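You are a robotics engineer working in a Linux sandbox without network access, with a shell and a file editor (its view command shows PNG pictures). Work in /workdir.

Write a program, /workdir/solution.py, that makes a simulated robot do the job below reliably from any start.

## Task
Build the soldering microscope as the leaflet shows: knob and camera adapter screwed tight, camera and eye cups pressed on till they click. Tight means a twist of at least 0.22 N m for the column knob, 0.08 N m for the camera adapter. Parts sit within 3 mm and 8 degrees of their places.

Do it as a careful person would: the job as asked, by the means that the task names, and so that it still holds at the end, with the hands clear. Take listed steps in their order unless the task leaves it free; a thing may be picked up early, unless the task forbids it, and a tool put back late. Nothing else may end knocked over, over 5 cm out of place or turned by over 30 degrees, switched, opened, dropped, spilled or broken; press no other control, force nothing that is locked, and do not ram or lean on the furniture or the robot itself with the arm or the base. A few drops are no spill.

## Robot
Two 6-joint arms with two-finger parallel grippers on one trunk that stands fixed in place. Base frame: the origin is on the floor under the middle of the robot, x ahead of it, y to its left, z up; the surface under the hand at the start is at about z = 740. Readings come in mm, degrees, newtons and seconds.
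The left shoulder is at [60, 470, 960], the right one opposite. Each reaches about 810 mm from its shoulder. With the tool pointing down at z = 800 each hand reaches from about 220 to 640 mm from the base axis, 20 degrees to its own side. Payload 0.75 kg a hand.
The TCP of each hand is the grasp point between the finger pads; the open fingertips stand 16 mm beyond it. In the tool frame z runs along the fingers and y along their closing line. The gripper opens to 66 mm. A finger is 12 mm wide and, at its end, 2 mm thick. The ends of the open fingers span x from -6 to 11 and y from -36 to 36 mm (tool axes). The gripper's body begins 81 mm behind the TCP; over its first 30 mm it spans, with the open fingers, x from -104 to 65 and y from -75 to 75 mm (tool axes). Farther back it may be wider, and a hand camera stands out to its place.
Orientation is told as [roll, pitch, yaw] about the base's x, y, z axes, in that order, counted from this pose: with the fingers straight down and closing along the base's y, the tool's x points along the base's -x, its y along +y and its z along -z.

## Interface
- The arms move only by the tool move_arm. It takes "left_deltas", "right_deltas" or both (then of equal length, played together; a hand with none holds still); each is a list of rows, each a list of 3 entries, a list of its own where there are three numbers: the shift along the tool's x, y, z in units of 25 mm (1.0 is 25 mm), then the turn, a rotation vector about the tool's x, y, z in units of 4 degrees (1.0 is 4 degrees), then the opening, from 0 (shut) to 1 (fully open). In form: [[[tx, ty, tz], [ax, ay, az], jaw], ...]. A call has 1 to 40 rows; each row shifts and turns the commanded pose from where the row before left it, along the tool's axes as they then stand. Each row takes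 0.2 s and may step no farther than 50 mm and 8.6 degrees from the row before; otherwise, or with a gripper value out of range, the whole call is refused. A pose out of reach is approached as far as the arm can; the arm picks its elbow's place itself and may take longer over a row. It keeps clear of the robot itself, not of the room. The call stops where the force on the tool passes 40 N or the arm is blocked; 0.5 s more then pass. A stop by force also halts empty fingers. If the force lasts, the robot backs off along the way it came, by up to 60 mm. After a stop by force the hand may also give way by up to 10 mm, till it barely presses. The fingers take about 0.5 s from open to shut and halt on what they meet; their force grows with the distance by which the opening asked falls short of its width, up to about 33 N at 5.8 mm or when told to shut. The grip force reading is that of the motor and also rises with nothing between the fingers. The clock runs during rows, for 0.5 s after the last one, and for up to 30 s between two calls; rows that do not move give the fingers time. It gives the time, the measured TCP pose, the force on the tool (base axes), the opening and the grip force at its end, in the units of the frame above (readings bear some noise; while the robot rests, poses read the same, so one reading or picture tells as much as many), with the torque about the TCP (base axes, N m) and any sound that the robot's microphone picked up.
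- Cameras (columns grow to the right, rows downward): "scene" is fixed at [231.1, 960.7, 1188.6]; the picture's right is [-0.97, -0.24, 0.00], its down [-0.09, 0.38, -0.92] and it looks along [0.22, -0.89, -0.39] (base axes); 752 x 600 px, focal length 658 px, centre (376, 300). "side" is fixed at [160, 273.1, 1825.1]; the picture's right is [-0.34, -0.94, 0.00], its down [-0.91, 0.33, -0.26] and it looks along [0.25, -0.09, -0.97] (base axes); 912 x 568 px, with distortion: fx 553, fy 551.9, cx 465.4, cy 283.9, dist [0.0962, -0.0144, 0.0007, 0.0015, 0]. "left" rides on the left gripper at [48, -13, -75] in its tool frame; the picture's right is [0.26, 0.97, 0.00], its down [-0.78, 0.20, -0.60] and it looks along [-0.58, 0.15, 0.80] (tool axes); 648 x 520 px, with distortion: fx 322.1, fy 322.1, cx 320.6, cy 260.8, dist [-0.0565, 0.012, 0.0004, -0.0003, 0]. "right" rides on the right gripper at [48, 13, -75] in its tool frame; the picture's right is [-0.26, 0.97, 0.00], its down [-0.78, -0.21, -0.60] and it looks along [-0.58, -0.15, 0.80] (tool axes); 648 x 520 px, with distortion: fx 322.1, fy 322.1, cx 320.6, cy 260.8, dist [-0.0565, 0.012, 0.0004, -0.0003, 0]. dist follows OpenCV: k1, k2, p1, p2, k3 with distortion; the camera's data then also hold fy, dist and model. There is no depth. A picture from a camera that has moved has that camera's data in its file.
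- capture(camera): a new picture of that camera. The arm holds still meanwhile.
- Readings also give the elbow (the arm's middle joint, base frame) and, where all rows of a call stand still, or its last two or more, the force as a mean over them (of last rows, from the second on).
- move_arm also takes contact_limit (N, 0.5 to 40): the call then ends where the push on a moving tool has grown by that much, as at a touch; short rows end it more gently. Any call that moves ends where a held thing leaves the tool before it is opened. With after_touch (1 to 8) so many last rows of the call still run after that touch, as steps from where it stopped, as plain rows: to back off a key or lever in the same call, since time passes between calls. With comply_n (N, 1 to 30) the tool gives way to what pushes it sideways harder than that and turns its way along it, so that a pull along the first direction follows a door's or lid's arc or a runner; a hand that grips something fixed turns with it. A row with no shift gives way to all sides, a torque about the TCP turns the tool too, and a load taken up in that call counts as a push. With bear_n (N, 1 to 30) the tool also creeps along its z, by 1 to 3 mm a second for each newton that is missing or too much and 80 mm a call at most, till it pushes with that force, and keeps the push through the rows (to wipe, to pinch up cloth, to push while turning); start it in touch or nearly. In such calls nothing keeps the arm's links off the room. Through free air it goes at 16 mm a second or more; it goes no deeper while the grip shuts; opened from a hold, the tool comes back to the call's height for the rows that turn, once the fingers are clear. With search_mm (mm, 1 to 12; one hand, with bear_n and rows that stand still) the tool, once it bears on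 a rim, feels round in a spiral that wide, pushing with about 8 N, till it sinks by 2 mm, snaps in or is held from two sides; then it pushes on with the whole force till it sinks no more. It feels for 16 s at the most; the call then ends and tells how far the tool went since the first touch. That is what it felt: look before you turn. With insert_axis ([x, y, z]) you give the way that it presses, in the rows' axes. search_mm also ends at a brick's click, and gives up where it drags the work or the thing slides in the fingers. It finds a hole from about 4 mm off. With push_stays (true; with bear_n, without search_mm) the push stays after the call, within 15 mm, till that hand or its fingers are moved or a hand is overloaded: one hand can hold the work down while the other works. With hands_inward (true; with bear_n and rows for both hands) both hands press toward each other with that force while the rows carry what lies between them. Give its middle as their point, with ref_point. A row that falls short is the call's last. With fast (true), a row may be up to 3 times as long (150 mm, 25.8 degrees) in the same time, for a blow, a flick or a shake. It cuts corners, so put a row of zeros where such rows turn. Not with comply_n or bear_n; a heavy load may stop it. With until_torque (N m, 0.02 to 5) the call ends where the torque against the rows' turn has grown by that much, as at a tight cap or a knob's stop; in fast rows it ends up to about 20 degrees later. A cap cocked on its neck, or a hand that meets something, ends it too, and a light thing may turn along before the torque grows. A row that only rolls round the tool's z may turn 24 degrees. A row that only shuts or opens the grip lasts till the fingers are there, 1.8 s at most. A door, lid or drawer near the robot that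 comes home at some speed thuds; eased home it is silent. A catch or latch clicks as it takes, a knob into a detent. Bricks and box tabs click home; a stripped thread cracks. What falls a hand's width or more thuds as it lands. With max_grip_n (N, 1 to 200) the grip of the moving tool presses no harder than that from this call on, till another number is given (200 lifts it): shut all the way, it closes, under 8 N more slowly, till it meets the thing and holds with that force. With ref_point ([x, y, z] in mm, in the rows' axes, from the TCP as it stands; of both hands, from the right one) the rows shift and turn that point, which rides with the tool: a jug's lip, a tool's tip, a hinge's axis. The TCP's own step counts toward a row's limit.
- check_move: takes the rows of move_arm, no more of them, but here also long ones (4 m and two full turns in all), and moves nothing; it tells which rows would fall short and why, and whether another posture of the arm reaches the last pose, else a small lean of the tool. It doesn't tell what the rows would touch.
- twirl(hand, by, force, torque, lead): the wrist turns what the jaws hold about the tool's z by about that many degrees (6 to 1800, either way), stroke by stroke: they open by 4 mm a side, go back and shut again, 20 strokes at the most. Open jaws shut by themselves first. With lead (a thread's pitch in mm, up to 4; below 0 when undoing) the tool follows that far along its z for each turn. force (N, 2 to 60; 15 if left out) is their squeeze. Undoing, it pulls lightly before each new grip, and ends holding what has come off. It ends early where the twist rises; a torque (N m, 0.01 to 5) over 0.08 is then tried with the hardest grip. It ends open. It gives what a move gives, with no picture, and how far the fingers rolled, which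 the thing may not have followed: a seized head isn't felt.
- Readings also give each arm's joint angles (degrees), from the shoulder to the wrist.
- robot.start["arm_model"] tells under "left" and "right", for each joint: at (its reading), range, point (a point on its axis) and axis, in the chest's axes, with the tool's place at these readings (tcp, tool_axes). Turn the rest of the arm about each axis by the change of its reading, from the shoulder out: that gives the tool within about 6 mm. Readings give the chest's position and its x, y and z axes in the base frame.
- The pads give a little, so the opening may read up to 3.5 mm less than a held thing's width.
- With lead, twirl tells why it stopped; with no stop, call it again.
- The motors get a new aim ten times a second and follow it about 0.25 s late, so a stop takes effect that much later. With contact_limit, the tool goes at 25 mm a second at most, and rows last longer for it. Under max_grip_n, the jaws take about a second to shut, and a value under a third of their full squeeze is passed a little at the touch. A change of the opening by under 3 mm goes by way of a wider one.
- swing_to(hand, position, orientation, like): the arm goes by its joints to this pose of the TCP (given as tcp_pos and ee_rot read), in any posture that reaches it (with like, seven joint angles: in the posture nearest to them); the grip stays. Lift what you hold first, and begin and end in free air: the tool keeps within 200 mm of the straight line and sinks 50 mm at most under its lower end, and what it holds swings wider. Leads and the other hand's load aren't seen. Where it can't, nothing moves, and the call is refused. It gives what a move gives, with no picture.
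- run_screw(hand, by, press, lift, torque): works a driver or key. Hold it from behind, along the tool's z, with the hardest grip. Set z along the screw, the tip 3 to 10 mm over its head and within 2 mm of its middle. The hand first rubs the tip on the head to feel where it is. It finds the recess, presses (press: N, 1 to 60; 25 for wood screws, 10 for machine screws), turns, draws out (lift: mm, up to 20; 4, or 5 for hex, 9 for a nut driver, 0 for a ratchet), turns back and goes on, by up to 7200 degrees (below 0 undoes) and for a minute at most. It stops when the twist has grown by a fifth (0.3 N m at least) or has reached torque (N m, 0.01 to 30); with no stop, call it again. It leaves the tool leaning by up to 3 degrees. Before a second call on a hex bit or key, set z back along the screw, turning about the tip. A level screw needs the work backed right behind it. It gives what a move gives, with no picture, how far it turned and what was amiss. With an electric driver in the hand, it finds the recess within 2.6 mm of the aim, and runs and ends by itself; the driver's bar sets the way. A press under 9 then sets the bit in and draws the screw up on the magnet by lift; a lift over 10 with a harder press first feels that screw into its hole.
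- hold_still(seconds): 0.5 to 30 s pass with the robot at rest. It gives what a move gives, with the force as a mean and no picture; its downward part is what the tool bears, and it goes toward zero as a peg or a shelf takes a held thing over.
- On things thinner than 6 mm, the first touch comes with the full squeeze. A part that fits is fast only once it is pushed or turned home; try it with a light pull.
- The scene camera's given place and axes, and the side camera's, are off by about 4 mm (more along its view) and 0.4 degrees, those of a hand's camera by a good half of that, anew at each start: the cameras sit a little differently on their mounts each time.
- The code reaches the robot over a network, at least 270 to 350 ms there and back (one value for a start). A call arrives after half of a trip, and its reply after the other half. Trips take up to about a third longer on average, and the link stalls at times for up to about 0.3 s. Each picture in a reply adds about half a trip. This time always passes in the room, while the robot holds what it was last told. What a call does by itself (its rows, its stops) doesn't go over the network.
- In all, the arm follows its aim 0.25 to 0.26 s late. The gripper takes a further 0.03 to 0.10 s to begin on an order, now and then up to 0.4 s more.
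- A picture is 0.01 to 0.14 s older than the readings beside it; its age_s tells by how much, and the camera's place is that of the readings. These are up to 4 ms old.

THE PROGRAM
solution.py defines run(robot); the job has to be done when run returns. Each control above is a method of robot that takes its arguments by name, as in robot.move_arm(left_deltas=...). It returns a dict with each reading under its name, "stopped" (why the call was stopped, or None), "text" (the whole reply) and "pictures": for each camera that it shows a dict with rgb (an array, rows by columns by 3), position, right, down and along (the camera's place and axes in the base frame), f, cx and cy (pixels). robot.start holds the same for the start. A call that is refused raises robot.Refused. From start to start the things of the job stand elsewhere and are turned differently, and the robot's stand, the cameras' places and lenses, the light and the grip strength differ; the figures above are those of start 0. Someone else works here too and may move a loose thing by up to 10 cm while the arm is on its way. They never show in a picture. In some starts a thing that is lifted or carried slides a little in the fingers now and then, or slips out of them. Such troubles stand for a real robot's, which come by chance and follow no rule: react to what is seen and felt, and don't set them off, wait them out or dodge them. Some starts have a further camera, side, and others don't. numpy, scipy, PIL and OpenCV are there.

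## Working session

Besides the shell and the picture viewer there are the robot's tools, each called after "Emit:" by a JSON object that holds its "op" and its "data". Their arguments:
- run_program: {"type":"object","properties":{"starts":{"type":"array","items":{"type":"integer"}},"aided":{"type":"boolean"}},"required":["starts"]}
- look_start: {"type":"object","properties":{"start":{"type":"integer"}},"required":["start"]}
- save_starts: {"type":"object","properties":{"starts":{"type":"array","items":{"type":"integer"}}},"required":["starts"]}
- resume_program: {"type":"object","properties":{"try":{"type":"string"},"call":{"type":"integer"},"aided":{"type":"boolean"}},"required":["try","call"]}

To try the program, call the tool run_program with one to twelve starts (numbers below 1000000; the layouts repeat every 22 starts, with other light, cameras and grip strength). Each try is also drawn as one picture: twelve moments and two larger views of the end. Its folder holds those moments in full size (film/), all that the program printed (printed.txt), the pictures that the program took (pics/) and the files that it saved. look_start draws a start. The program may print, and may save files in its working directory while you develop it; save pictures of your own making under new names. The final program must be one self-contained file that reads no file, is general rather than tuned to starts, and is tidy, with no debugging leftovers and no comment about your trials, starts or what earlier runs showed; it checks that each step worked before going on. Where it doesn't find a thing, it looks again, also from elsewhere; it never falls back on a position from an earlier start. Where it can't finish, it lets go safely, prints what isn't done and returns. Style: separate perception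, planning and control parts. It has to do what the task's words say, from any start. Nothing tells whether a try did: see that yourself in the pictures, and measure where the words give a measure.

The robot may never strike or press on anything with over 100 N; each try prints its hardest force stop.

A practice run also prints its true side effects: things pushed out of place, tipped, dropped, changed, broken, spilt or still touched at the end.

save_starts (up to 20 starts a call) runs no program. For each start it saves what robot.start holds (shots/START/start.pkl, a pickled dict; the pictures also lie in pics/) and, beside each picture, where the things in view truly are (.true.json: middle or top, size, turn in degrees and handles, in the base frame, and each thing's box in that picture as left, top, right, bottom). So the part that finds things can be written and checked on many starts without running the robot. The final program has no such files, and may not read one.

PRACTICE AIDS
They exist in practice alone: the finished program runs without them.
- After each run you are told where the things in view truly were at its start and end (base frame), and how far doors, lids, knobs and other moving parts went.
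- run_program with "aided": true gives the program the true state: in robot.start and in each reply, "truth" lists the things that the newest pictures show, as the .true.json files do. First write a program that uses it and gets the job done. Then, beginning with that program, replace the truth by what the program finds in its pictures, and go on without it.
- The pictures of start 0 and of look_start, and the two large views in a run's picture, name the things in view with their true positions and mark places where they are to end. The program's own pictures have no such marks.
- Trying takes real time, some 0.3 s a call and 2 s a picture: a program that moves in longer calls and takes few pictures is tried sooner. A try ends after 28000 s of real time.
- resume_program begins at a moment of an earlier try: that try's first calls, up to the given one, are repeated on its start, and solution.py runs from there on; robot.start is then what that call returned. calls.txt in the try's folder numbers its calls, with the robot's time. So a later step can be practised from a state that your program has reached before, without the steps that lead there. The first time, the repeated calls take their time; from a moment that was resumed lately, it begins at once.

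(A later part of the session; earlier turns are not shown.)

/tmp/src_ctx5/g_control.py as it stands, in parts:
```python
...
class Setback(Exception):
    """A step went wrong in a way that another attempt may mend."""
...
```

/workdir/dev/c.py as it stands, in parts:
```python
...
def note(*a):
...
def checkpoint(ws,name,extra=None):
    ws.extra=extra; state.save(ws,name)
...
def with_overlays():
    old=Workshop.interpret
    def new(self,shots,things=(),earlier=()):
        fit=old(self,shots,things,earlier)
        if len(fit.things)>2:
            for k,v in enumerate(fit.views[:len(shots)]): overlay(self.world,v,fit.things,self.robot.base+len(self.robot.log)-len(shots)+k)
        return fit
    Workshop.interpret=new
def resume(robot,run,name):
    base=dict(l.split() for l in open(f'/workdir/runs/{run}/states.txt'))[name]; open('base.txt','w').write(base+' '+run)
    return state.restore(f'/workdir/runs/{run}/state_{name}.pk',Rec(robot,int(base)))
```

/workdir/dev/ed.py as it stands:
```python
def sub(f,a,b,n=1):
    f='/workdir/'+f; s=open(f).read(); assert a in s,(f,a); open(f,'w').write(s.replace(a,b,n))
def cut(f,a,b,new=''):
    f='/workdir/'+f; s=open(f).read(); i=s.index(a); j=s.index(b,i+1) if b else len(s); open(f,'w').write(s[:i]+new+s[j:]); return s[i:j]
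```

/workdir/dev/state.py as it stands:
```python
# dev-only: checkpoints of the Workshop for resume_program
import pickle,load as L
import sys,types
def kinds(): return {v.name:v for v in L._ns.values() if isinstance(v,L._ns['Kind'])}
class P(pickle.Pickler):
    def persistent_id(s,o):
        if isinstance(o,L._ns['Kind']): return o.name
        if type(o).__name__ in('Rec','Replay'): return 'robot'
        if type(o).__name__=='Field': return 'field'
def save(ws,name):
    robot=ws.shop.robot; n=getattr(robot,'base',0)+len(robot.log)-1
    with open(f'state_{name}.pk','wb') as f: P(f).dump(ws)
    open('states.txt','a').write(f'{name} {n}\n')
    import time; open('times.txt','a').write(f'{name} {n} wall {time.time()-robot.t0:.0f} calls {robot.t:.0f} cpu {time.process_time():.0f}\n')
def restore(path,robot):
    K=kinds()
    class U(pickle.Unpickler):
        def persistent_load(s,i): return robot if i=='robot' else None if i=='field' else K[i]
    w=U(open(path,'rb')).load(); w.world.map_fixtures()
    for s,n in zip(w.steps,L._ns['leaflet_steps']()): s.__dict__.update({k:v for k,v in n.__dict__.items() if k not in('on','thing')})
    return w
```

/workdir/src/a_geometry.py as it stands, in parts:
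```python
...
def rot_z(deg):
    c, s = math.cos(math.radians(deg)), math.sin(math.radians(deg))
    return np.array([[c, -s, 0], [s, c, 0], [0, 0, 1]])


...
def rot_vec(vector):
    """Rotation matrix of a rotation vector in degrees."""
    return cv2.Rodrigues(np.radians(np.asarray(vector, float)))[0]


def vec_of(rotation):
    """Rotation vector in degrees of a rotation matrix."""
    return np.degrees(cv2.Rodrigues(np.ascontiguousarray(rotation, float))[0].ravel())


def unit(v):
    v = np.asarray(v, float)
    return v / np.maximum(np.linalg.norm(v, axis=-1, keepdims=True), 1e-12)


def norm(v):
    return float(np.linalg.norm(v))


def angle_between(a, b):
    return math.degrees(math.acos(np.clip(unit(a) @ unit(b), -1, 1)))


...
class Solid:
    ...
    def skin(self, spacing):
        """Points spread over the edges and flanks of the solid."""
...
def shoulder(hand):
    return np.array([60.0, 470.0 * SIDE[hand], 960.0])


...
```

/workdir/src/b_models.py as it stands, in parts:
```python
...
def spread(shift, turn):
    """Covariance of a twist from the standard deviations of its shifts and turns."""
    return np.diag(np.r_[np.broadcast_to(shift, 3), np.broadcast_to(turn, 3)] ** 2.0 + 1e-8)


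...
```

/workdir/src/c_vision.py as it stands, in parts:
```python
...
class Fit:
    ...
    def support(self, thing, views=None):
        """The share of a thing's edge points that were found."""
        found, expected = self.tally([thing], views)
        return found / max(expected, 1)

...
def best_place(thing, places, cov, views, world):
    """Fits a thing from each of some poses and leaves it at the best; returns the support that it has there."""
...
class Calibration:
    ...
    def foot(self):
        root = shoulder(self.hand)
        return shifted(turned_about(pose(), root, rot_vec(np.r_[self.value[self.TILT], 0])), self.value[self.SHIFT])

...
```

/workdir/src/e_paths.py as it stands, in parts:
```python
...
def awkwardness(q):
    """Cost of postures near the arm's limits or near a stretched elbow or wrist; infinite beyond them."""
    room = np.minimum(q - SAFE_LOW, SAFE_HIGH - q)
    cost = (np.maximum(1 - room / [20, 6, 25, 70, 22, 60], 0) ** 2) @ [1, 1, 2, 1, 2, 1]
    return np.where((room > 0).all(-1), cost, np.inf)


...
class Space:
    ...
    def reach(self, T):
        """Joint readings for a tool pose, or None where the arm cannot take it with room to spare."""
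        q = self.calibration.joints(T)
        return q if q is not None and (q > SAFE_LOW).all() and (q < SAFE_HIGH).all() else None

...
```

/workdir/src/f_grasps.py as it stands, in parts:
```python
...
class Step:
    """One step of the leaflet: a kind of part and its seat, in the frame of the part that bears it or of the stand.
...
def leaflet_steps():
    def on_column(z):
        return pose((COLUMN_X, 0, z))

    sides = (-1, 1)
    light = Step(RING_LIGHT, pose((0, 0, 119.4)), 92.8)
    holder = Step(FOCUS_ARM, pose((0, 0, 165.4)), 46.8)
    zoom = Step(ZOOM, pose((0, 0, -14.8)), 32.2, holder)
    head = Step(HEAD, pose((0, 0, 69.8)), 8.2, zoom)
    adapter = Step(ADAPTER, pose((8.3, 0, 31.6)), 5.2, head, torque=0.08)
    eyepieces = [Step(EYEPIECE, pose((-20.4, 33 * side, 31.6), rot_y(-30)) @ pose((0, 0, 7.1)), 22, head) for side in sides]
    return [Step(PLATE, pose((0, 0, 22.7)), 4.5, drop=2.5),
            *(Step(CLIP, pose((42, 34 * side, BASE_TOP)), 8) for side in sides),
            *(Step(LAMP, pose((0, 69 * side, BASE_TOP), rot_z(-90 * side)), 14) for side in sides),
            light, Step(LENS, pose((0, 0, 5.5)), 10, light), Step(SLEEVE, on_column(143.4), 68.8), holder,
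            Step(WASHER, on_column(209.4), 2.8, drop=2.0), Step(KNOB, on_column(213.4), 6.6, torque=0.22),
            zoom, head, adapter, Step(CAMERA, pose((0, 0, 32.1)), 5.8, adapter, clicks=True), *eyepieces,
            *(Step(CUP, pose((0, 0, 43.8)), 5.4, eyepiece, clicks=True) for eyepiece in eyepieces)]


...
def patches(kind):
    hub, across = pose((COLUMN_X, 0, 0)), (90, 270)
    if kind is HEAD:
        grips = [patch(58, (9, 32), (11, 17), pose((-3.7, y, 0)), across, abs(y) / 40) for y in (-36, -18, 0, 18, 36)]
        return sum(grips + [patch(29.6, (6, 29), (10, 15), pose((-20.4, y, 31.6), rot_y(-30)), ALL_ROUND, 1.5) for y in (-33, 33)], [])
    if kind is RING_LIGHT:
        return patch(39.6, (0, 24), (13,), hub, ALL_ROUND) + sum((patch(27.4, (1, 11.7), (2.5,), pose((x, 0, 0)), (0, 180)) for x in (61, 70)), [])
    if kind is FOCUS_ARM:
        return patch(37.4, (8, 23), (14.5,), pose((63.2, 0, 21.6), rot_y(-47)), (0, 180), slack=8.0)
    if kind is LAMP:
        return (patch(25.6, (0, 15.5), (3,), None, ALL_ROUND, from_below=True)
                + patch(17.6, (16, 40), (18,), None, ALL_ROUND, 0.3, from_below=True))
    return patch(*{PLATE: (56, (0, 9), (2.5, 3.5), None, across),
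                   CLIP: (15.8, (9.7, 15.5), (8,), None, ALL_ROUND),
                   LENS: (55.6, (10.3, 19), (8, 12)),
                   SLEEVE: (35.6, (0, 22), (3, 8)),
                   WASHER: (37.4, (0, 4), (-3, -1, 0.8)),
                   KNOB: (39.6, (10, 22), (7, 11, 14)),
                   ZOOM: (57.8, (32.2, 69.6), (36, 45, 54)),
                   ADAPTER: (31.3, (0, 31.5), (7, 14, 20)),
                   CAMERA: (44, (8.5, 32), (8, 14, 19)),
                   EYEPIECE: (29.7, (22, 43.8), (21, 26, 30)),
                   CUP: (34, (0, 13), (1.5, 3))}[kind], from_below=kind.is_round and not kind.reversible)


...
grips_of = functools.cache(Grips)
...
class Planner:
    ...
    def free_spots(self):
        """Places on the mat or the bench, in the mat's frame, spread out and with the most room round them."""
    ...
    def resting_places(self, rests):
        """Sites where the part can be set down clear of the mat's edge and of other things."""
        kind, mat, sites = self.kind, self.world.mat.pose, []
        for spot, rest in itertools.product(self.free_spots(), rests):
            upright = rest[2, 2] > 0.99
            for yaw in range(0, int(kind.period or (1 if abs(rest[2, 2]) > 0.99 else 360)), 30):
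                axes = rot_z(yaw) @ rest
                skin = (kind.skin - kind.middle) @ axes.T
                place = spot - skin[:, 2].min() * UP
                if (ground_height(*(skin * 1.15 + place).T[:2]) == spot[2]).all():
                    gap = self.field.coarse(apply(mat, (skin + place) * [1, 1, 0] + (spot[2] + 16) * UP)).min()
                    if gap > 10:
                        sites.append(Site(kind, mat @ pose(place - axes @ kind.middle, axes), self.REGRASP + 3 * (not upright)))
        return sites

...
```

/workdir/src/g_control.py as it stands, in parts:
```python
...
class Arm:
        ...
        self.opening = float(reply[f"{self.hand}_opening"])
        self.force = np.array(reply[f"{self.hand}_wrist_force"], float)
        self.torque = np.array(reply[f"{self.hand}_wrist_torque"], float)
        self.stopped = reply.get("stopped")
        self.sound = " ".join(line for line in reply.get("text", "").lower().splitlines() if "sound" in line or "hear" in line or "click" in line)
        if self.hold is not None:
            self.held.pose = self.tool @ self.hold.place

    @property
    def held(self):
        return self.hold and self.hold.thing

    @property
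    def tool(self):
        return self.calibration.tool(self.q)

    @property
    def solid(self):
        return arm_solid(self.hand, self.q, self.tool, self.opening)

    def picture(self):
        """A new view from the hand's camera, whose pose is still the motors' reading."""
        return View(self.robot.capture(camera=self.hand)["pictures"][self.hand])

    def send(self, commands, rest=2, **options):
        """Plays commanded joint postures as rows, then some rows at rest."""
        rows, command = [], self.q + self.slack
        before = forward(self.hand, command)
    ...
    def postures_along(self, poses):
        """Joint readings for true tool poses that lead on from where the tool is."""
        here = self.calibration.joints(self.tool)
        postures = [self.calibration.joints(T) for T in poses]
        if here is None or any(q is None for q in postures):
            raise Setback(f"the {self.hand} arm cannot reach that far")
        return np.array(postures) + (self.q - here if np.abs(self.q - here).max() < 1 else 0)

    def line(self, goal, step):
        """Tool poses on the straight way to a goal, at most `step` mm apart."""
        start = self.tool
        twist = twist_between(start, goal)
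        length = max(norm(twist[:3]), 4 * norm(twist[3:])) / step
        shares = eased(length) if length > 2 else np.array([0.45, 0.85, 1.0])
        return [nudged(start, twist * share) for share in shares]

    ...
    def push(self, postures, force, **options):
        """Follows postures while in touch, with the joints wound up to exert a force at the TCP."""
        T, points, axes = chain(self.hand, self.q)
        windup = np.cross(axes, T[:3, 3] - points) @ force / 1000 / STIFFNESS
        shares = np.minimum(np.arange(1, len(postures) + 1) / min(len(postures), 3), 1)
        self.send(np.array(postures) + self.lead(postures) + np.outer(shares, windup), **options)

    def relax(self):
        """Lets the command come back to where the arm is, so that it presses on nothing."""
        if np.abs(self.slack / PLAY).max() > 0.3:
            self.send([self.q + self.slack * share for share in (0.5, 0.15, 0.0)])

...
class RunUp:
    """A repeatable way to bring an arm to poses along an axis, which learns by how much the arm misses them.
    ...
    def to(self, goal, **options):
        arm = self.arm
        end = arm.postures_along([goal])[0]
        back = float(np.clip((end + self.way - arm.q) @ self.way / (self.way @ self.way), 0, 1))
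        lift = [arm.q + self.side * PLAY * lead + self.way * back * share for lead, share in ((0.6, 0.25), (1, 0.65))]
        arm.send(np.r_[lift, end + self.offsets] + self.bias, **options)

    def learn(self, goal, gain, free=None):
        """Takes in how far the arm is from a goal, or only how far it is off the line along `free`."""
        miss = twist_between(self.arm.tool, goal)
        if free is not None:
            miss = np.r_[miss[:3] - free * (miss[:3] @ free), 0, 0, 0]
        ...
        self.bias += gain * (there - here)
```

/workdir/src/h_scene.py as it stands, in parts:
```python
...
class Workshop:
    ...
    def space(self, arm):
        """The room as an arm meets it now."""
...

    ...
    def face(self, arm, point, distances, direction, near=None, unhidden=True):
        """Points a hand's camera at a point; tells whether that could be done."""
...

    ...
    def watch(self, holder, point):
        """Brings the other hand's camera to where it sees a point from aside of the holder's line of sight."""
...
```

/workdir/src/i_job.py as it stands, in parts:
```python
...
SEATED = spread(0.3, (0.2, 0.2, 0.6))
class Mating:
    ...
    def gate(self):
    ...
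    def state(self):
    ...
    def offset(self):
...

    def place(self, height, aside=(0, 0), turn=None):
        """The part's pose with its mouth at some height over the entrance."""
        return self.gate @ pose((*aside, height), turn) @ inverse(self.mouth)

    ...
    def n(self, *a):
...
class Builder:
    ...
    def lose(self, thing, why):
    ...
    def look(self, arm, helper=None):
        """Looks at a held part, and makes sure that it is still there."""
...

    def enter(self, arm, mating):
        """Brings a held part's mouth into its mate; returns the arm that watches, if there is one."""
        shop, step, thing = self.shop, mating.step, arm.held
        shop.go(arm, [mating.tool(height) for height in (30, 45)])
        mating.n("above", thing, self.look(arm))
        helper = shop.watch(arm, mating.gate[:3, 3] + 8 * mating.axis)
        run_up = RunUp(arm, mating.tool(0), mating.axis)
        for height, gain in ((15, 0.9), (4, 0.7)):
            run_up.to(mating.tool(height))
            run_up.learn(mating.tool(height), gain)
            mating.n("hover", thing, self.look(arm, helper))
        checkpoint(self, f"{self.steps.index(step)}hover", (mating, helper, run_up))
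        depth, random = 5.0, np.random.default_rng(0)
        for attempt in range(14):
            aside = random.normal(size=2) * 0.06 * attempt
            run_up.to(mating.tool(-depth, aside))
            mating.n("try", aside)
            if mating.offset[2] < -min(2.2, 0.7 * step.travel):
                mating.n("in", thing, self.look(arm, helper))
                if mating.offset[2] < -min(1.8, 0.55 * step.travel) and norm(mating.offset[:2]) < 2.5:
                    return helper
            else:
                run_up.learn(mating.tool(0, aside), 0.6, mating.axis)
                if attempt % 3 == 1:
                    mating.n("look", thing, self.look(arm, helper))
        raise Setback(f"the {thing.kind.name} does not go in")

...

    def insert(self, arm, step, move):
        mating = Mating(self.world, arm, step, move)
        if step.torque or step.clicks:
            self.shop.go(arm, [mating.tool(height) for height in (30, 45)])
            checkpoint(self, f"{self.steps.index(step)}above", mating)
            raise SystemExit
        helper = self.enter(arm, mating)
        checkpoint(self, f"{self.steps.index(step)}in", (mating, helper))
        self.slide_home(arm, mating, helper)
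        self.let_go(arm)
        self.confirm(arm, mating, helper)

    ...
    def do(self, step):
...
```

```bash
cd /workdir/runs; grep -v " try \| hover " 022_start2/notes.txt | cut -c1-150 | head -100
```

```text
58 == ring light left False 40.0
61 inspect T(  0  2  0)[228/260 bg 416/446] spot lamp [ 85 104] focus arm [70 70] stage clip [0 0]
64 inspect T(  0  2 -0)[180/260 bg 107/108 | 225/260 bg 261/272]
65 in (0.6 -0.4 0.3)
66 shut 27.4 27.3
68 held T(  1  1  0)[210/260 bg 100/100] (0.2 0.0 -0.5 -0.6 -0.3 -0.3)
72 down (2.6 -0.1 -0.2 -0.2 -0.2 0.5) (-6.5 5.9 2.7)
76 inspect T( -0  1 -0)[199/260 bg 94/94] stage clip [0 0] stage clip [0 0] stage plate [0 0]
76 == ring light right False 30.0
79 inspect T(  1  1 -1)[236/260 bg 433/480] stage clip [75 90] stage clip [14 24] stage plate [36 36]
83 inspect T(  1  2 -0)[182/260 bg 147/154 | 229/260 bg 304/330]
84 in (1.1 -0.6 0.1)
85 shut 27.4 27.2
87 held T(  0  2 -1)[181/260 bg 135/142] (-0.5 0.2 -0.8 0.2 -0.7 -0.5)
91 down (1.8 0.9 0.2 0.1 -0.4 0.0) (-5.8 0.7 4.1)
95 inspect T(  2  1 -0)[191/260 bg 53/75] eye cup [12 33] guard lens [0 0] eyepiece [0 0]
95 == ring light right True 50.0
98 inspect T(  1  2 -0)[195/260 bg 298/327] eye cup [16 23] guard lens [72 77] eyepiece [0 0]
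101 inspect T(  1  2 -0)[221/260 bg 223/235 | 209/260 bg 209/226]
102 in (-0.5 -0.6 -0.1)
103 shut 39.6 38.2
105 SLIP 0.37 0.85 (5.9 -1.8 2.2 -2.9 -10.4 -2.7)
105 held T(  0  2 -0)[217/260 bg 196/216] (8.6 -3.3 4.8 -3.0 -10.8 -2.7)
107 above T(  2  4 -3)[219/260 bg 70/74] (1.3 -1.7 17.3) h 110.1 (-1.2 0.0 0.1) F (2.8 1.0 1.0)  
117 in T(  1  2 -1)[221/260 bg 55/63 | 125/157 bg 230/277] (0.1 0.5 -3.1) h 89.7 (0.1 -0.2 0.2) F (12.8 8.7 0.2)  
118 slid (11.0 14.9 -22.2) h 70.6 (5.1 -5.5 -0.1) F (-6.3 -6.2 30.8)  
119 pressed (10.2 14.8 -22.3) h 70.5 (4.7 -5.7 0.4) F (-6.3 -5.2 0.3) stopped in row 10 (right hand): the force on the tool passed its limit at 42 N (
120 pressed (10.2 13.3 -36.1) h 56.7 (5.3 -3.8 -1.3) F (-3.9 -1.7 26.4)  
121 pressed (10.1 12.9 -38.8) h 54.0 (5.2 -3.8 -1.2) F (-3.8 0.0 25.0)  
123 SLIP 0.17 0.64 (-0.7 0.2 -18.4 2.8 7.0 -0.7)
123 look T(  1  2 -1)[197/260 bg 117/144 | 57/113 bg 197/270] (0.4 -0.1 -26.6) h 66.2 (-2.1 -2.3 -3.5) F (-3.8 0.0 25.0)  
128 left T(  0  9 58)[72/260 bg 103/155 | 22/130 bg 150/277] (-0.1 0.0 -28.7) h 64.1 (-2.1 -1.9 -3.5) F (9.8 6.7 -0.4)  
128 found (0.0 0.8 -88.3) h 4.5 (1.4 -2.0 4.1) F (9.8 6.7 -0.4)  
128 SETBACK the ring light does not sit right
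128 == ring light right True 60.0
131 inspect T(  1  2 -1)[195/234 bg 512/569] zoom body [163 180] eye cup [28 33] stage clip [38 53]
134 inspect T(  1  2 -1)[151/196 bg 246/293 | 198/236 bg 283/303]
135 in (0.5 -0.0 1.5)
136 shut 39.6 37.8
138 held T(  1  2 -1)[176/205 bg 264/305] (0.2 -0.6 0.8 -0.2 0.5 0.5)
140 above T(  1  2 -1)[174/207 bg 270/303] (0.7 -0.9 30.6) h 123.4 (0.3 -0.3 0.1) F (1.3 -0.4 -5.5)  
150 in T(  0  1 -1)[153/183 bg 251/302 | 121/152 bg 211/277] (-0.0 -0.1 -4.3) h 88.5 (0.9 -0.7 0.1) F (0.2 0.5 0.7)  
151 slid (0.6 0.6 -86.5) h 6.3 (0.4 -0.1 -0.1) F (-0.4 -1.5 2.5)  
152 pressed (-0.1 0.3 -93.7) h -0.9 (0.2 -0.0 -0.2) F (-1.0 0.5 6.3)  
154 look T(  1  2 -1)[89/132 bg 235/274 | 56/84 bg 179/259] (0.1 0.3 -93.7) h -0.9 (0.3 -0.0 0.9) F (-1.0 0.5 6.3)  
159 left T(  1  2 -1)[173/215 bg 254/302 | 83/119 bg 180/268] (0.7 0.4 -93.2) h -0.4 (0.1 -1.4 0.9) F (7.3 5.0 -4.0)  
159 == guard lens right True 51.4
162 inspect T(  1  2 -1)[180/195 bg 10/11] eyepiece [0 0] column washer [0 0] camera adapter [0 0]
165 inspect T(  1  1 -0)[189/211 bg 37/38 | 182/195 bg 9/10]
166 in (-0.2 -0.4 0.5)
167 shut 55.6 54.4
169 held T(  0  2 -0)[178/203 bg 33/36] (0.0 -0.0 -0.7 -0.1 -0.4 -0.1)
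172 above T(  1  2  1)[187/201 bg 336/376] (2.1 -4.6 21.7) h 31.7 (-1.1 0.2 -0.7) F (-3.3 -6.2 -0.1)  
182 in T(  1  1  0)[189/204 bg 349/381 | 54/75 bg 432/500] (0.2 0.2 -4.9) h 5.1 (0.2 -0.0 0.0) F (0.7 0.6 1.2)  
183 slid (-0.1 0.5 -9.8) h 0.2 (0.1 -0.2 0.3) F (-1.1 -1.1 1.9)  
184 pressed (0.7 0.3 -10.4) h -0.4 (-0.2 -0.3 0.1) F (-2.4 -3.9 5.6)  
186 look T(  0  1 -0)[188/203 bg 338/356 | 33/75 bg 395/463] (0.6 0.3 -9.5) h 0.5 (-0.1 -0.0 0.1) F (-2.4 -3.9 5.6)  
191 left T(  0  1  0)[187/213 bg 444/485 | 135/184 bg 389/465] (0.6 0.2 -9.3) h 0.7 (-0.4 0.0 0.8) F (4.5 6.6 -2.8)  
191 == spacer sleeve right True 50.0
194 inspect T(  1  2 -0)[116/136 bg 562/621] stage clip [ 7 10] column knob [88 97] eye cup [69 71]
198 inspect T(  1  2 -1)[178/182 bg 126/127 | 117/136 bg 402/441]
199 in (-0.0 0.7 1.0)
200 shut 35.6 33.7
202 held T(  1  1 -0)[141/173 bg 245/257] (-0.1 0.3 -0.5 -0.5 0.4 0.6)
204 above T(  1  2 -0)[142/177 bg 96/102] (-0.9 1.7 27.7) h 96.5 (-0.5 1.7 0.0) F (-4.6 -4.2 -0.1)  
215 in T(  1  2  1)[143/174 bg 60/60 | 46/60 bg 407/503] (0.1 0.4 -5.1) h 63.7 (0.2 0.0 -0.0) F (0.7 1.2 0.8)  
216 slid (0.5 0.4 -66.3) h 2.5 (-0.1 -0.5 0.2) F (1.1 0.2 2.4)  
217 pressed (-0.1 -0.0 -69.1) h -0.3 (0.2 0.6 -0.2) F (-3.0 -4.5 5.0)  
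219 look T(  1  2  0)[99/127 bg 254/284 | 26/36 bg 299/409] (0.9 0.2 -68.6) h 0.2 (0.2 -1.5 -0.0) F (-3.0 -4.5 5.0)  
224 left T(  1  2  1)[111/133 bg 232/252 | 61/75 bg 331/451] (0.9 0.2 -68.3) h 0.5 (0.1 -2.4 -0.3) F (6.3 6.0 -1.7)  
224 == focus arm left False 61.1
227 inspect T(  1  1 -0)[229/260 bg 537/630] stage plate [35 46] spot lamp [0 0] stage clip [0 0]
230 inspect T(  1  1 -0)[212/260 bg 21/21 | 228/260 bg 501/583]
231 in (-0.4 -0.7 -0.2)
232 shut 37.4 37.7
234 held T( -0  2 -0)[200/260 bg 11/12] (0.1 -0.0 0.1 -0.0 0.2 0.1)
237 down (1.8 -1.7 0.7 -0.3 0.1 -0.2) (-3.1 3.5 -0.7)
241 inspect T(-28 54 27)[65/260 bg 139/168] stage clip [0 0] stage clip [0 0] stage plate [0 0]
241 SETBACK the focus arm is not where it was
249 searched []
249 == focus arm right True 37.0
252 inspect T(  1  2  0)[228/260 bg 373/397] stage clip [0 0] stage clip [0 0] spot lamp [35 41]
255 inspect T(  1  2 -0)[212/260 bg 198/198 | 226/260 bg 342/356]
256 in (-0.0 0.8 -0.1)
257 shut 37.4 37.8
259 held T(  1  3  0)[219/260 bg 120/120] (-0.3 0.3 0.8 0.5 -0.7 0.1)
261 above T(  1  2  1)[211/260 bg 91/100] (-3.8 0.2 39.8) h 86.6 (1.9 -0.1 0.3) F (-9.3 -8.0 -7.0)  
271 in T(  1  1  1)[209/260 bg 59/62 | 171/260 bg 442/541] (0.3 0.1 -10.3) h 36.5 (-0.6 -0.0 -0.1) F (9.4 11.0 -1.9)  
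272 slid (0.7 0.3 -39.1) h 7.7 (0.4 -0.7 -0.3) F (-4.4 -4.9 0.9)  
273 pressed (0.2 0.2 -47.4) h -0.6 (-0.1 0.0 -0.0) F (-2.3 -0.7 5.5)  
275 look T(  1  1  0)[209/260 bg 81/106 | 159/260 bg 285/390] (0.5 -0.1 -46.7) h 0.1 (-0.0 -0.9 -0.5) F (-2.3 -0.7 5.5)  
280 left T( -0  1  0)[188/260 bg 42/69 | 169/260 bg 345/423] (0.4 -0.3 -45.9) h 0.9 (-0.4 -0.9 -4.3) F (6.9 8.3 0.5)  
280 == column washer right True 50.0
283 inspect T(  1  2 -0)[110/141 bg 698/832] column knob [81 86] camera adapter [ 90 149] eyepiece [34 34]
286 inspect T(  1  2 -0)[134/182 bg 33/35 | 112/142 bg 489/564]
287 in (-0.1 -0.1 0.0)
288 shut 37.4 36.6
290 held T(  1  2 -0)[138/181 bg 186/208] (-0.9 -0.4 -0.4 -0.5 0.2 0.6)
292 above T(  1  1 -1)[164/180 bg 251/331] (-1.9 -0.4 24.0) h 26.8 (1.1 0.6 0.4) F (-8.7 -6.2 -0.9)  
303 look T(  0  1 -1)[161/170 bg 273/323 | 41/50 bg 187/290] (0.8 1.1 1.3) h 4.1 (0.6 -0.6 0.0) F (0.8 1.1 5.6)  
```

```bash
cd /workdir/runs; grep -v " try \| hover \| look " 022_start7/notes.txt | cut -c1-150 | tail -42; cat ../dev/z.py; cat ../dev/v.py
```

```text
152 left T( -2  1  1)[116/138 bg 274/323 | 61/82 bg 233/318] (1.1 -0.0 -67.9) h 0.9 (-0.0 -2.2 0.7) F (7.5 8.5 -1.8)  
152 == focus arm left True 47.0
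155 inspect T( -1  0 -1)[242/260 bg 178/199] stage plate [40 40] stage clip [0 0] spot lamp [64 72]
158 inspect T( -1  0 -1)[220/260 bg 14/18 | 246/260 bg 75/88]
159 in (-0.1 0.5 -0.2)
160 shut 37.4 37.7
162 held T( -2  0 -2)[201/260 bg 0/0] (-0.0 -0.3 -0.3 0.1 -0.2 0.2)
164 above T( -3  1  1)[214/260 bg 209/244] (-1.8 3.8 18.6) h 65.4 (2.0 0.0 0.3) F (0.6 0.5 -1.3)  
174 in T( -3  1  0)[217/260 bg 164/199 | 204/244 bg 421/513] (-0.3 -0.7 -4.4) h 42.4 (0.1 -0.2 -0.1) F (1.7 -3.7 -1.3)  
175 slid (-0.0 -0.6 -46.1) h 0.7 (0.3 0.1 0.3) F (-2.8 2.7 0.3)  
176 pressed (0.0 -0.6 -46.6) h 0.2 (-0.1 -0.5 -0.3) F (3.0 -5.2 3.3)  
183 left T( -3  1  0)[221/260 bg 236/319 | 218/260 bg 236/322] (0.2 -0.4 -46.8) h 0.0 (0.0 -0.9 -0.2) F (6.3 -7.3 -0.7)  
183 == column washer right True 50.0
186 inspect T( -3 -0 -0)[107/137 bg 222/271] eyepiece [132 162] eye cup [0 0] column knob [17 29]
189 inspect T( -4 -0  0)[113/176 bg 42/49 | 113/139 bg 74/80]
190 in (-0.2 0.1 -0.5)
191 shut 37.4 35.4
193 held T( -2  0  1)[116/171 bg 38/49] (-0.9 -0.5 -1.2 1.2 -0.3 -1.5)
196 above T( -6  0  2)[103/172 bg 256/321] (-0.4 -0.7 29.0) h 31.8 (-0.3 0.4 0.1) F (-4.7 -4.4 1.0)  
200 SLIP 0.62 0.79 (-1.3 -2.5 2.7 1.5 0.6 -2.1)
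227 SETBACK the column washer does not go in
234 down (3.5 1.4 0.1 -0.0 -0.3 -0.1) (-5.6 -5.8 3.4)
238 inspect T( -3  1 -1)[133/163 bg 211/227] eye cup [138 144] eye cup [0 0] eyepiece [0 0]
238 == column washer right True 70.0
240 inspect T( -3  2  0)[85/99 bg 551/711] eye cup [ 82 111] eye cup [31 50] eyepiece [14 18]
243 inspect T( -3  2  0)[58/58 bg 159/170 | 90/100 bg 428/525]
244 in (2.6 -2.3 6.2)
245 in (1.8 -0.9 6.4)
246 in (3.0 0.6 7.3)
246 SETBACK the fingers do not get round the column washer
246 == column washer right True 60.0
248 inspect T( -3  3 -1)[102/125 bg 492/542] eye cup [ 99 104] eye cup [72 80] eyepiece [65 86]
251 inspect T( -3  2 -1)[135/172 bg 70/120 | 101/126 bg 260/272]
252 in (1.0 -0.8 2.3)
253 in (0.8 0.3 2.5)
254 in (1.1 -0.7 2.3)
255 shut 37.4 35.4
257 held T( -5  3 -2)[89/134 bg 29/54] (-1.5 -2.7 0.7 0.8 -0.7 0.6)
259 above T( -2  1  1)[134/184 bg 371/495] (-0.4 -2.9 30.2) h 33.0 (-0.4 -0.2 -0.5) F (-5.8 -8.4 -0.2)  
275 SLIP 0.52 0.69 (0.3 0.0 -0.1 0.3 -1.7 -0.2)
290 SETBACK the column washer does not go in
290 GAVE UP the column washer could not be fitted
from c import *
# z.py run:call:cx:cy:half ... : zoomed raw crops
ims=[]; cache={}
for a in sys.argv[1:]:
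    if a[0]=='-': continue
    run,call,cx,cy,h=a.split(':'); d='/workdir/runs/'+run; cx,cy,h=int(cx),int(cy),int(h)
    if d not in cache: cache[d]=readlog(d)
    base=int(open(d+'/base.txt').read().split()[0]) if os.path.exists(d+'/base.txt') else 0
    im=list(unpack(cache[d][int(call)-base][2])['pictures'].values())[0]['rgb'][...,::-1].copy()
    im=cv2.copyMakeBorder(im,200,200,200,200,0)[cy-h+200:cy+h+200,cx-h+200:cx+h+200]
    im=cv2.resize(im,(440,440),interpolation=cv2.INTER_CUBIC)
    if '-g' in sys.argv: im=(255*(im/255.)**.6).astype(np.uint8)
    cv2.putText(im,call,(8,28),0,.9,(0,0,255),2); ims.append(im)
mont(ims,'/workdir/view/a.png',3,1)
from c import *
# v.py run call call ... : montage of the pictures taken at these calls (overlay if there is one)
d='/workdir/runs/'+sys.argv[1]; Lg=None; ims=[]; opts=[a for a in sys.argv[2:] if a[0]=='-']
for a in [a for a in sys.argv[2:] if a[0]!='-']:
    f=f'{d}/ov/{a}.jpg'
    if os.path.exists(f) and '-r' not in opts: im=cv2.imread(f)
    else:
        if Lg is None: Lg=readlog(d); base=int(open(d+'/base.txt').read().split()[0]) if os.path.exists(d+'/base.txt') else 0
        im=list(unpack(Lg[int(a)-base][2])['pictures'].values())[0]['rgb'][...,::-1].copy()
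    if '-z' in opts: im=cv2.resize(im[90:400,130:510],None,fx=1.7,fy=1.7,interpolation=cv2.INTER_CUBIC)
    if '-g' in opts: im=(255*(im/255.)**.6).astype(np.uint8)
    cv2.putText(im,a,(8,28),0,.9,(0,0,255),2); ims.append(im)
n=len(ims); cols=1 if n==1 else 2 if n in(2,4) else 3 if n<10 else 4
mont(ims,'/workdir/view/a.png',cols,1 if n<5 else .7 if n<10 else .55)
```

```bash
cd /workdir/dev; python v.py 022_start0 207 208 193 194 -z -g
```

```text
Traceback (most recent call last):
  File "/workdir/dev/v.py", line 9, in <module>
    im=list(unpack(Lg[int(a)-base][2])['pictures'].values())[0]['rgb'][...,::-1].copy()
       ~~~~~~~~~~~~~~~~~~~~~~~~~~~~~~~~~~~~~~~~~~~~~~~~~~~~~^^^
IndexError: list index out of range
```

```bash
cd /workdir/dev; python v.py 022_start0 207 208 194 240 -z -g -r
```

```text
(no output)
```

View /workdir/view/a.png

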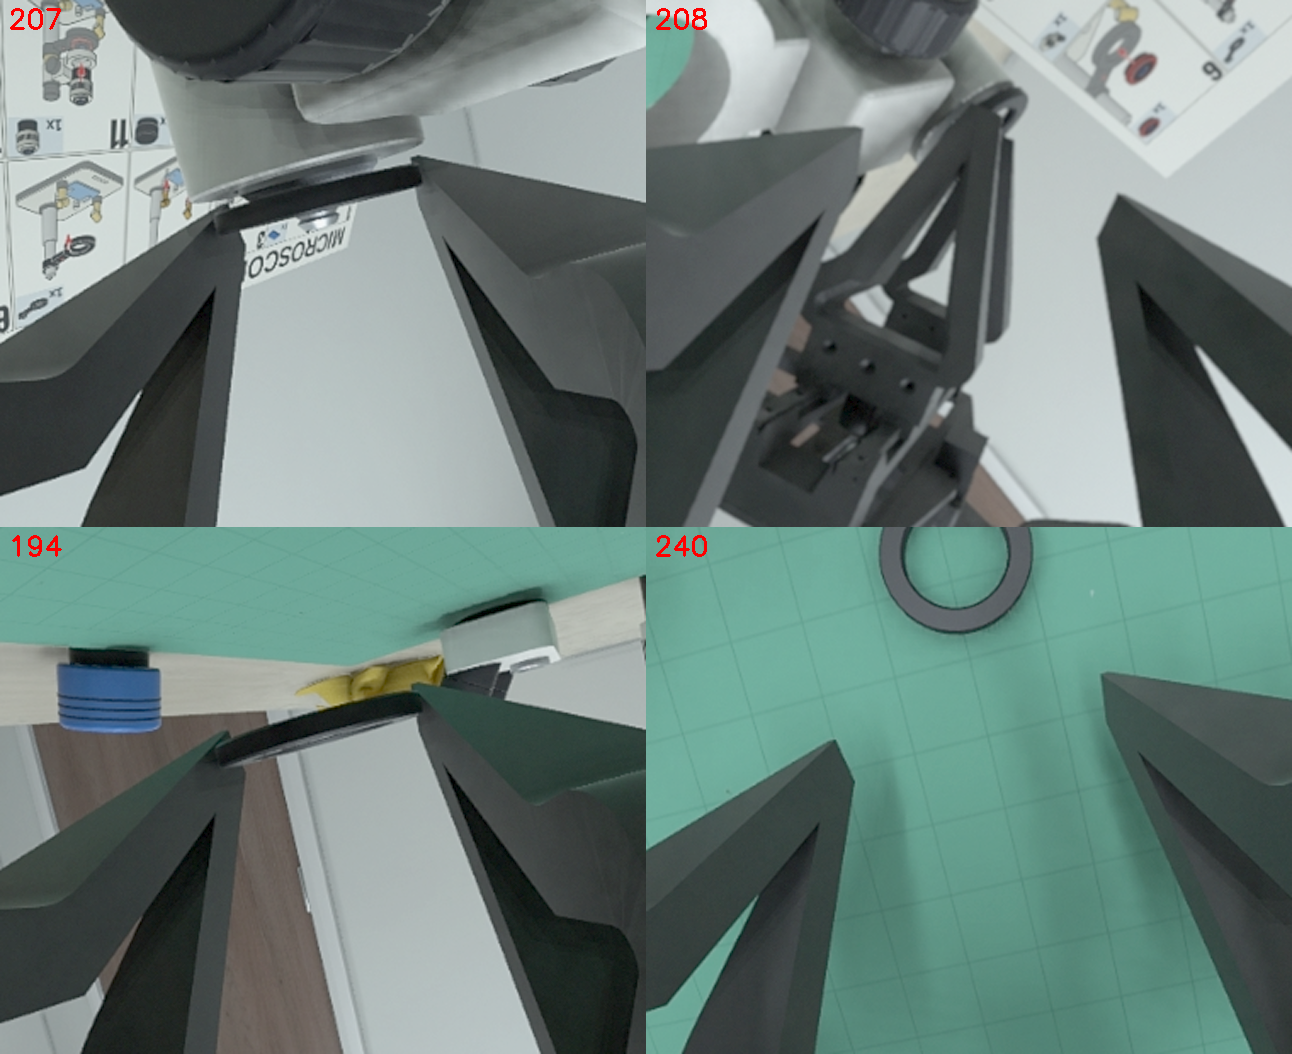

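```bash
cd /workdir/dev; sed -n 17,32p ../runs/022_start2/notes.txt | cut -c1-170; python v.py 022_start2 105 116 117 122 123 128
```

```text
95 == ring light right True 50.0
98 inspect T(  1  2 -0)[195/260 bg 298/327] eye cup [16 23] guard lens [72 77] eyepiece [0 0]
101 inspect T(  1  2 -0)[221/260 bg 223/235 | 209/260 bg 209/226]
102 in (-0.5 -0.6 -0.1)
103 shut 39.6 38.2
105 SLIP 0.37 0.85 (5.9 -1.8 2.2 -2.9 -10.4 -2.7)
105 held T(  0  2 -0)[217/260 bg 196/216] (8.6 -3.3 4.8 -3.0 -10.8 -2.7)
107 above T(  2  4 -3)[219/260 bg 70/74] (1.3 -1.7 17.3) h 110.1 (-1.2 0.0 0.1) F (2.8 1.0 1.0)  
111 hover T( -0  2 -1)[217/260 bg 63/71 | 132/156 bg 226/277] (-3.0 1.0 10.8) h 103.6 (0.4 1.0 0.7) F (13.1 10.5 0.8)  
114 hover T(  1  2 -1)[210/260 bg 53/58 | 128/157 bg 231/277] (1.2 -0.7 3.1) h 95.9 (0.0 -0.3 -0.1) F (13.3 8.9 0.4)  
115 try (0.0 -0.0) (0.2 0.4 -3.2) h 89.6 (0.2 -0.2 0.2) F (12.8 8.7 0.2)  
117 in T(  1  2 -1)[221/260 bg 55/63 | 125/157 bg 230/277] (0.1 0.5 -3.1) h 89.7 (0.1 -0.2 0.2) F (12.8 8.7 0.2)  
118 slid (11.0 14.9 -22.2) h 70.6 (5.1 -5.5 -0.1) F (-6.3 -6.2 30.8)  
119 pressed (10.2 14.8 -22.3) h 70.5 (4.7 -5.7 0.4) F (-6.3 -5.2 0.3) stopped in row 10 (right hand): the force on the tool passed its limit at 42 N (the readings are fro
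120 pressed (10.2 13.3 -36.1) h 56.7 (5.3 -3.8 -1.3) F (-3.9 -1.7 26.4)  
121 pressed (10.1 12.9 -38.8) h 54.0 (5.2 -3.8 -1.2) F (-3.8 0.0 25.0)  
```

View /workdir/view/a.png

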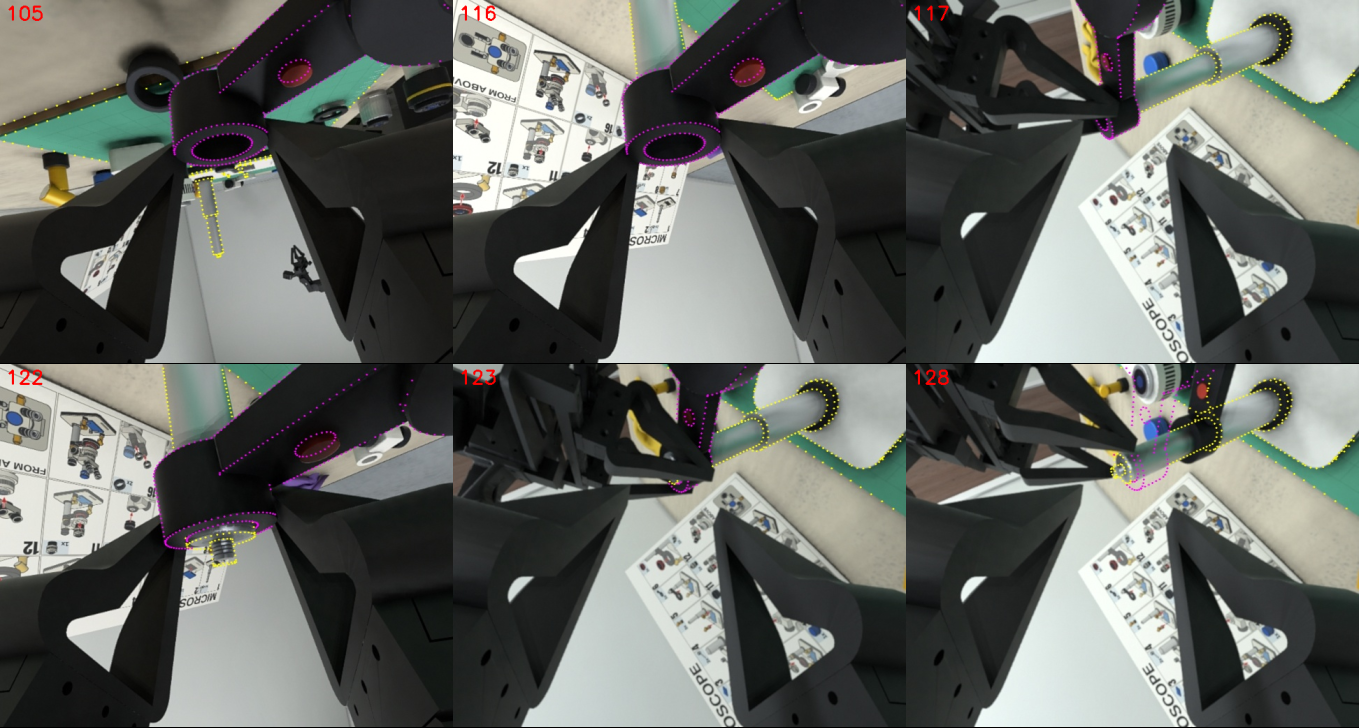

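```bash
cd /workdir/dev; cat g1.py; ls world*.pkl | wc -l; ls ../runs | tr '\n' ' ' | cut -c1-1500; du -sh ../runs
```

```text
from c import *
import time,resource
def loadworld(s):
    poses,clutter,cal=pickle.load(open(f'/workdir/dev/world{s}.pkl','rb')); w=World(); w.clutter=clutter
    for t,p in zip([w.mat,w.stand,w.leaflet]+w.parts,poses): t.pose=p
    return w,cal
def lean(T): return angle_between(T[:3,2],-UP)
if __name__=='__main__':
  if '-g' in sys.argv:
    for k in dict.fromkeys(KIT):
        t0=time.time(); g=grips_of(k); print(k.name,len(patches(k)),len(g),round(time.time()-t0,1),end=' | ')
    print(len(FINGER_SKIN),len(BODY_SKIN))
  for s in map(int,[a for a in sys.argv[1:] if a.isdigit()]):
    w,cal=loadworld(s); print('==',s,w.stand.pose[:3,3].round()); T0=time.time()
    for st in leaflet_steps():
        t0=time.time(); th=[t for t in w.parts if t.kind is st.kind and not t.seated][0]; out=''
        for n in range(4):
            c,m=Planner(w,cal,th).plan(st)
            if m is None: out+=' NONE'; break
            a,b=th.pose@m.grip,m.goal@m.grip
            out+=f' [{c:.1f} {m.hand[0]} {lean(a):.0f}>{lean(b):.0f}'+('' if m.is_final else f' @{b[0,3]:.0f},{b[1,3]:.0f}')+']'
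            th.pose=m.goal
            if m.is_final: break
        th.pose=st.goal(w); th.seated=True; st.thing=th
        if '-v' in sys.argv or n or c>3.5: print(f'{st.kind.name:15s}{time.time()-t0:4.1f}s',out)
    print('time',round(time.time()-T0),'MB',resource.getrusage(0).ru_maxrss//1024)
8
003_start0 005_start13 006_start13 006_start35 007_start13 008_start0 008_start13 009_start13 010_start13 011_start13 012_start1 012_start11 012_start12 012_start16 012_start20 012_start21 012_start3 012_start8 013_start12 013_start8 014_start12 015_start8 016_start34 017_start34 017_start35 018_start34 019_start34 019_start35 019_start7 019_start9 020_start34 020_start35 020_start7 020_start9 021_start0 021_start13 022_start0 022_start13 022_start2 022_start7 
2.5G	../runs
```

```bash
cd /workdir; df -h . | tail -1; rm -rf runs/00[3-9]* runs/01[01]* runs/01[3-9]*
python - <<'E'
import sys; sys.path.insert(0,'dev')
from ed import *
sub('src/f_grasps.py',"WASHER: (37.4, (0, 4), (-3, -1, 0.8)),","WASHER: (37.4, (0, 4), (0,)),")
sub('src/f_grasps.py',"Step(WASHER, on_column(209.4), 2.8, drop=2.0)","Step(WASHER, on_column(209.4), 2.8, drop=3.0)")
cut('src/i_job.py','''        depth, random = 5.0''','''    def insert(''','''        random = np.random.default_rng(0)
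        for attempt in range(14):
            aside = random.normal(size=2) * 0.06 * attempt * (step.drop < step.travel)
            run_up.to(mating.tool(-min(5.0, step.travel + 1), aside))
            mating.n("try", aside)
            if mating.has_entered(0.4) or attempt % 3 == 1:
                mating.n("look", thing, self.look(arm, helper))
                if mating.has_entered():
                    return helper
            run_up.learn(mating.tool(0, aside), 0.6, mating.axis)
        raise Setback(f"the {thing.kind.name} does not go in")

    def slide_home(self, arm, mating, helper):
        """Lowers a part along its mate in short moves, backing off where it sticks, and presses it lightly home."""
        step, sticks = mating.step, 0
        while mating.height > 4 and sticks < 3:
            depth = max(mating.offset[2] - 20, 1 - step.travel)
            arm.press(mating.tool(depth), step=6.0)
            mating.n("slid")
            if mating.offset[2] > depth + 5 or norm(mating.offset[:2]) > 4:
                sticks += 1
                arm.press(mating.tool(mating.offset[2] + 2))
                mating.n("stuck", step.thing, self.look(arm, helper))
        for _ in range(2 * (sticks < 3)):
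            if mating.height > step.drop + 0.3:
                arm.press(mating.tool(-step.travel - 1.5), -3 * mating.axis)
                mating.n("pressed")

    def confirm(self, arm, mating, helper):
        """Looks at a part that was let go, if need be from elsewhere too, and makes sure that it sits in its place."""
        step, thing = mating.step, mating.step.thing
        tilts = [None] + [rot_vec(rot_z(turn) @ (10, 0, 0)) for turn in (0, 90, 180, 270)]
        for turn in (None, 40, -40):
            thing.pose, thing.cov = mating.place(-step.travel), spread(1.5, 2.0)
            if turn is not None:
                sight = rot_z(turn) @ unit((thing.middle - shoulder(arm.hand)) * [1, 1, 0]) - 0.6 * UP
                self.shop.face(arm, thing.middle, np.add((130, 180, 250), thing.kind.radius), sight)
            fit = self.shop.look(arm, [thing], helper)
            mating.n("left", thing, fit)
            if fit.support(thing) > 0.6 and mating.is_home:
                thing.cov, thing.seated = SEATED, True
                return
        places = [mating.place(height, turn=tilt) for height in np.linspace(-step.travel, 0, 3) for tilt in tilts]
        if best_place(thing, places, spread(2.5, 4.0), fit.views, self.world) < 0.5:
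            raise self.lose(thing, "is not in its place")
        mating.n("found")
        raise Setback(f"the {thing.kind.name} does not sit right")

''')
sub('src/i_job.py','''    def place(self, height''','''    @property
    def is_home(self):
        return abs(self.height) < 2 and norm(self.offset[:2]) < 2.2 and norm(vec_of(self.state[:3, :3])) < 6

    def has_entered(self, margin=0.0):
        """Whether the mate guides the part, or else the part is so close over it that it may be let go."""
        aside, depth = norm(self.offset[:2]), -self.offset[2] - margin
        if self.step.drop > self.step.travel:
            return aside < 0.55 + margin and depth > -1.5
        return aside < 2.5 and depth > min(1.8, 0.55 * self.step.travel)

    def place(self, height''')
sub('src/g_control.py','''    def relax(self):''','''    def press(self, goal, force=(0, 0, 0), step=3.0, **options):
        """Moves the tool straight toward a pose while in touch."""
        self.push(self.postures_along(self.line(goal, step)), force, **options)

    def relax(self):''')
E
cd dev; python - <<'E'
from c import *
for k in dict.fromkeys(KIT):
    pts=k.solid.skin(2.0)-k.centre
    out=[]
    for R in k.rests:
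        p=pts@R.T; h=-p[:,2].min(); foot=p[p[:,2]<-h+0.4][:,:2]
        m=min((foot@rot_z(a)[:2,0]).max() for a in range(0,360,10))
        out.append(f'{angle_between(R[2],UP):.0f}deg:tip{math.degrees(math.atan2(m,h)):.0f}')
    print(k.name,len(grips_of(k)),out)
E
```

```text
/dev/vda        252G  4.1G   78G   6% /
stage plate 80 ['0deg:tip81', '90deg:tip9']
stage clip 294 ['0deg:tip26', '180deg:tip31', '84deg:tip19', '84deg:tip19']
spot lamp 1232 ['0deg:tip20', '94deg:tip33', '94deg:tip33', '89deg:tip6', '89deg:tip6', '88deg:tip16', '82deg:tip4', '82deg:tip4', '81deg:tip17']
ring light 50 ['0deg:tip-80', '176deg:tip56', '90deg:tip18', '90deg:tip18']
guard lens 80 ['0deg:tip66', '180deg:tip73']
spacer sleeve 40 ['0deg:tip59', '90deg:tip6']
focus arm 23 ['0deg:tip59', '171deg:tip17', '90deg:tip10', '90deg:tip10', '90deg:tip7', '90deg:tip7']
column washer 20 ['0deg:tip85', '90deg:tip5']
column knob 120 ['0deg:tip54', '180deg:tip58', '90deg:tip6']
zoom body 120 ['0deg:tip31', '90deg:tip5', '180deg:tip26', '141deg:tip6']
prism head 394 ['0deg:tip42', '147deg:tip22', '90deg:tip18', '150deg:tip8', '90deg:tip11', '90deg:tip11']
camera adapter 120 ['0deg:tip38', '90deg:tip7', '180deg:tip32']
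camera 120 ['0deg:tip42', '180deg:tip56', '90deg:tip10']
eyepiece 120 ['0deg:tip23', '90deg:tip8', '180deg:tip26']
eye cup 40 ['0deg:tip69', '90deg:tip10']
```

```bash
cd /workdir; python - <<'E'
import sys; sys.path.insert(0,'dev')
from ed import *
sub('src/f_grasps.py',"for spot, rest in itertools.product(self.free_spots(), rests):\n            upright = rest[2, 2] > 0.99\n            for yaw in range(0, int(kind.period or (1 if abs(rest[2, 2]) > 0.99 else 360)), 30):",
"for spot, rest in itertools.product(self.free_spots(), [rest for rest in rests if abs(rest[2, 2]) > 0.999]):\n            upright = rest[2, 2] > 0\n            for yaw in range(0, int(kind.period or 1), 30):")
cut('src/i_job.py','''    def enter(self''','''        random = np.random''','''    def hover(self, arm, mating):
        """Brings a held part's mouth close over its mate; returns the run-up, and the arm that watches if one can."""
        shop, thing = self.shop, arm.held
        shop.go(arm, [mating.tool(height) for height in (30, 45)])
        mating.n("above", thing, self.look(arm))
        helper = shop.watch(arm, mating.gate[:3, 3] + 8 * mating.axis)
        run_up = RunUp(arm, mating.tool(0), mating.axis)
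        for height, gain in ((15, 0.9), (4, 0.7)):
            run_up.to(mating.tool(height))
            run_up.learn(mating.tool(height), gain)
            mating.n("hover", thing, self.look(arm, helper))
        checkpoint(self, f"{self.steps.index(mating.step)}hover", (mating, helper, run_up))
        return run_up, helper

    def enter(self, arm, mating, run_up, helper):
        """Dips a part's mouth at its mate till it goes in."""
        step, thing = mating.step, arm.held
''')
sub('src/i_job.py','''                if mating.has_entered():
                    return helper''','''                if mating.has_entered():
                    return''')
cut('src/i_job.py','''        if step.torque or step.clicks:''','''        checkpoint(self, f"{self.steps.index(step)}in"''','''        run_up, helper = self.hover(arm, mating)
        if step.torque or step.clicks:
            raise SystemExit
        self.enter(arm, mating, run_up, helper)
''')
E
cat > solution.py <<'E'
import sys; sys.path.insert(0,'/workdir/dev')
from c import *
with_overlays()
def run(robot):
    b=resume(robot,'022_start0','8done'); b.ATTEMPTS=2
    try:
        b.do(b.steps[9]); checkpoint(b,'9done')
        b.do(b.steps[10])
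    except Setback as e: note('GAVE UP',e); return
    except SystemExit: pass
    mating,helper,run_up=b.extra; arm=b.arms[b.move.hand]
    sp=b.shop.space(arm)
    for th in range(40,-140,-10):
        q=sp.reach(mating.tool(0,turn=rot_z(th))); note(th, None if q is None else (q.round().tolist(),round(float(awkwardness(q)),1),round(float(sp.gap(q)))))
    for k in range(4):
        run_up.to(mating.tool(-4)); mating.n('try',arm.torque*100); run_up.learn(mating.tool(0),.6,mating.axis)
        if k%2: mating.n('look',arm.held,b.look(arm,helper))
    checkpoint(b,'10touch',b.extra)
E
grep 8done runs/022_start0/states.txt
```

```text
8done 184
```

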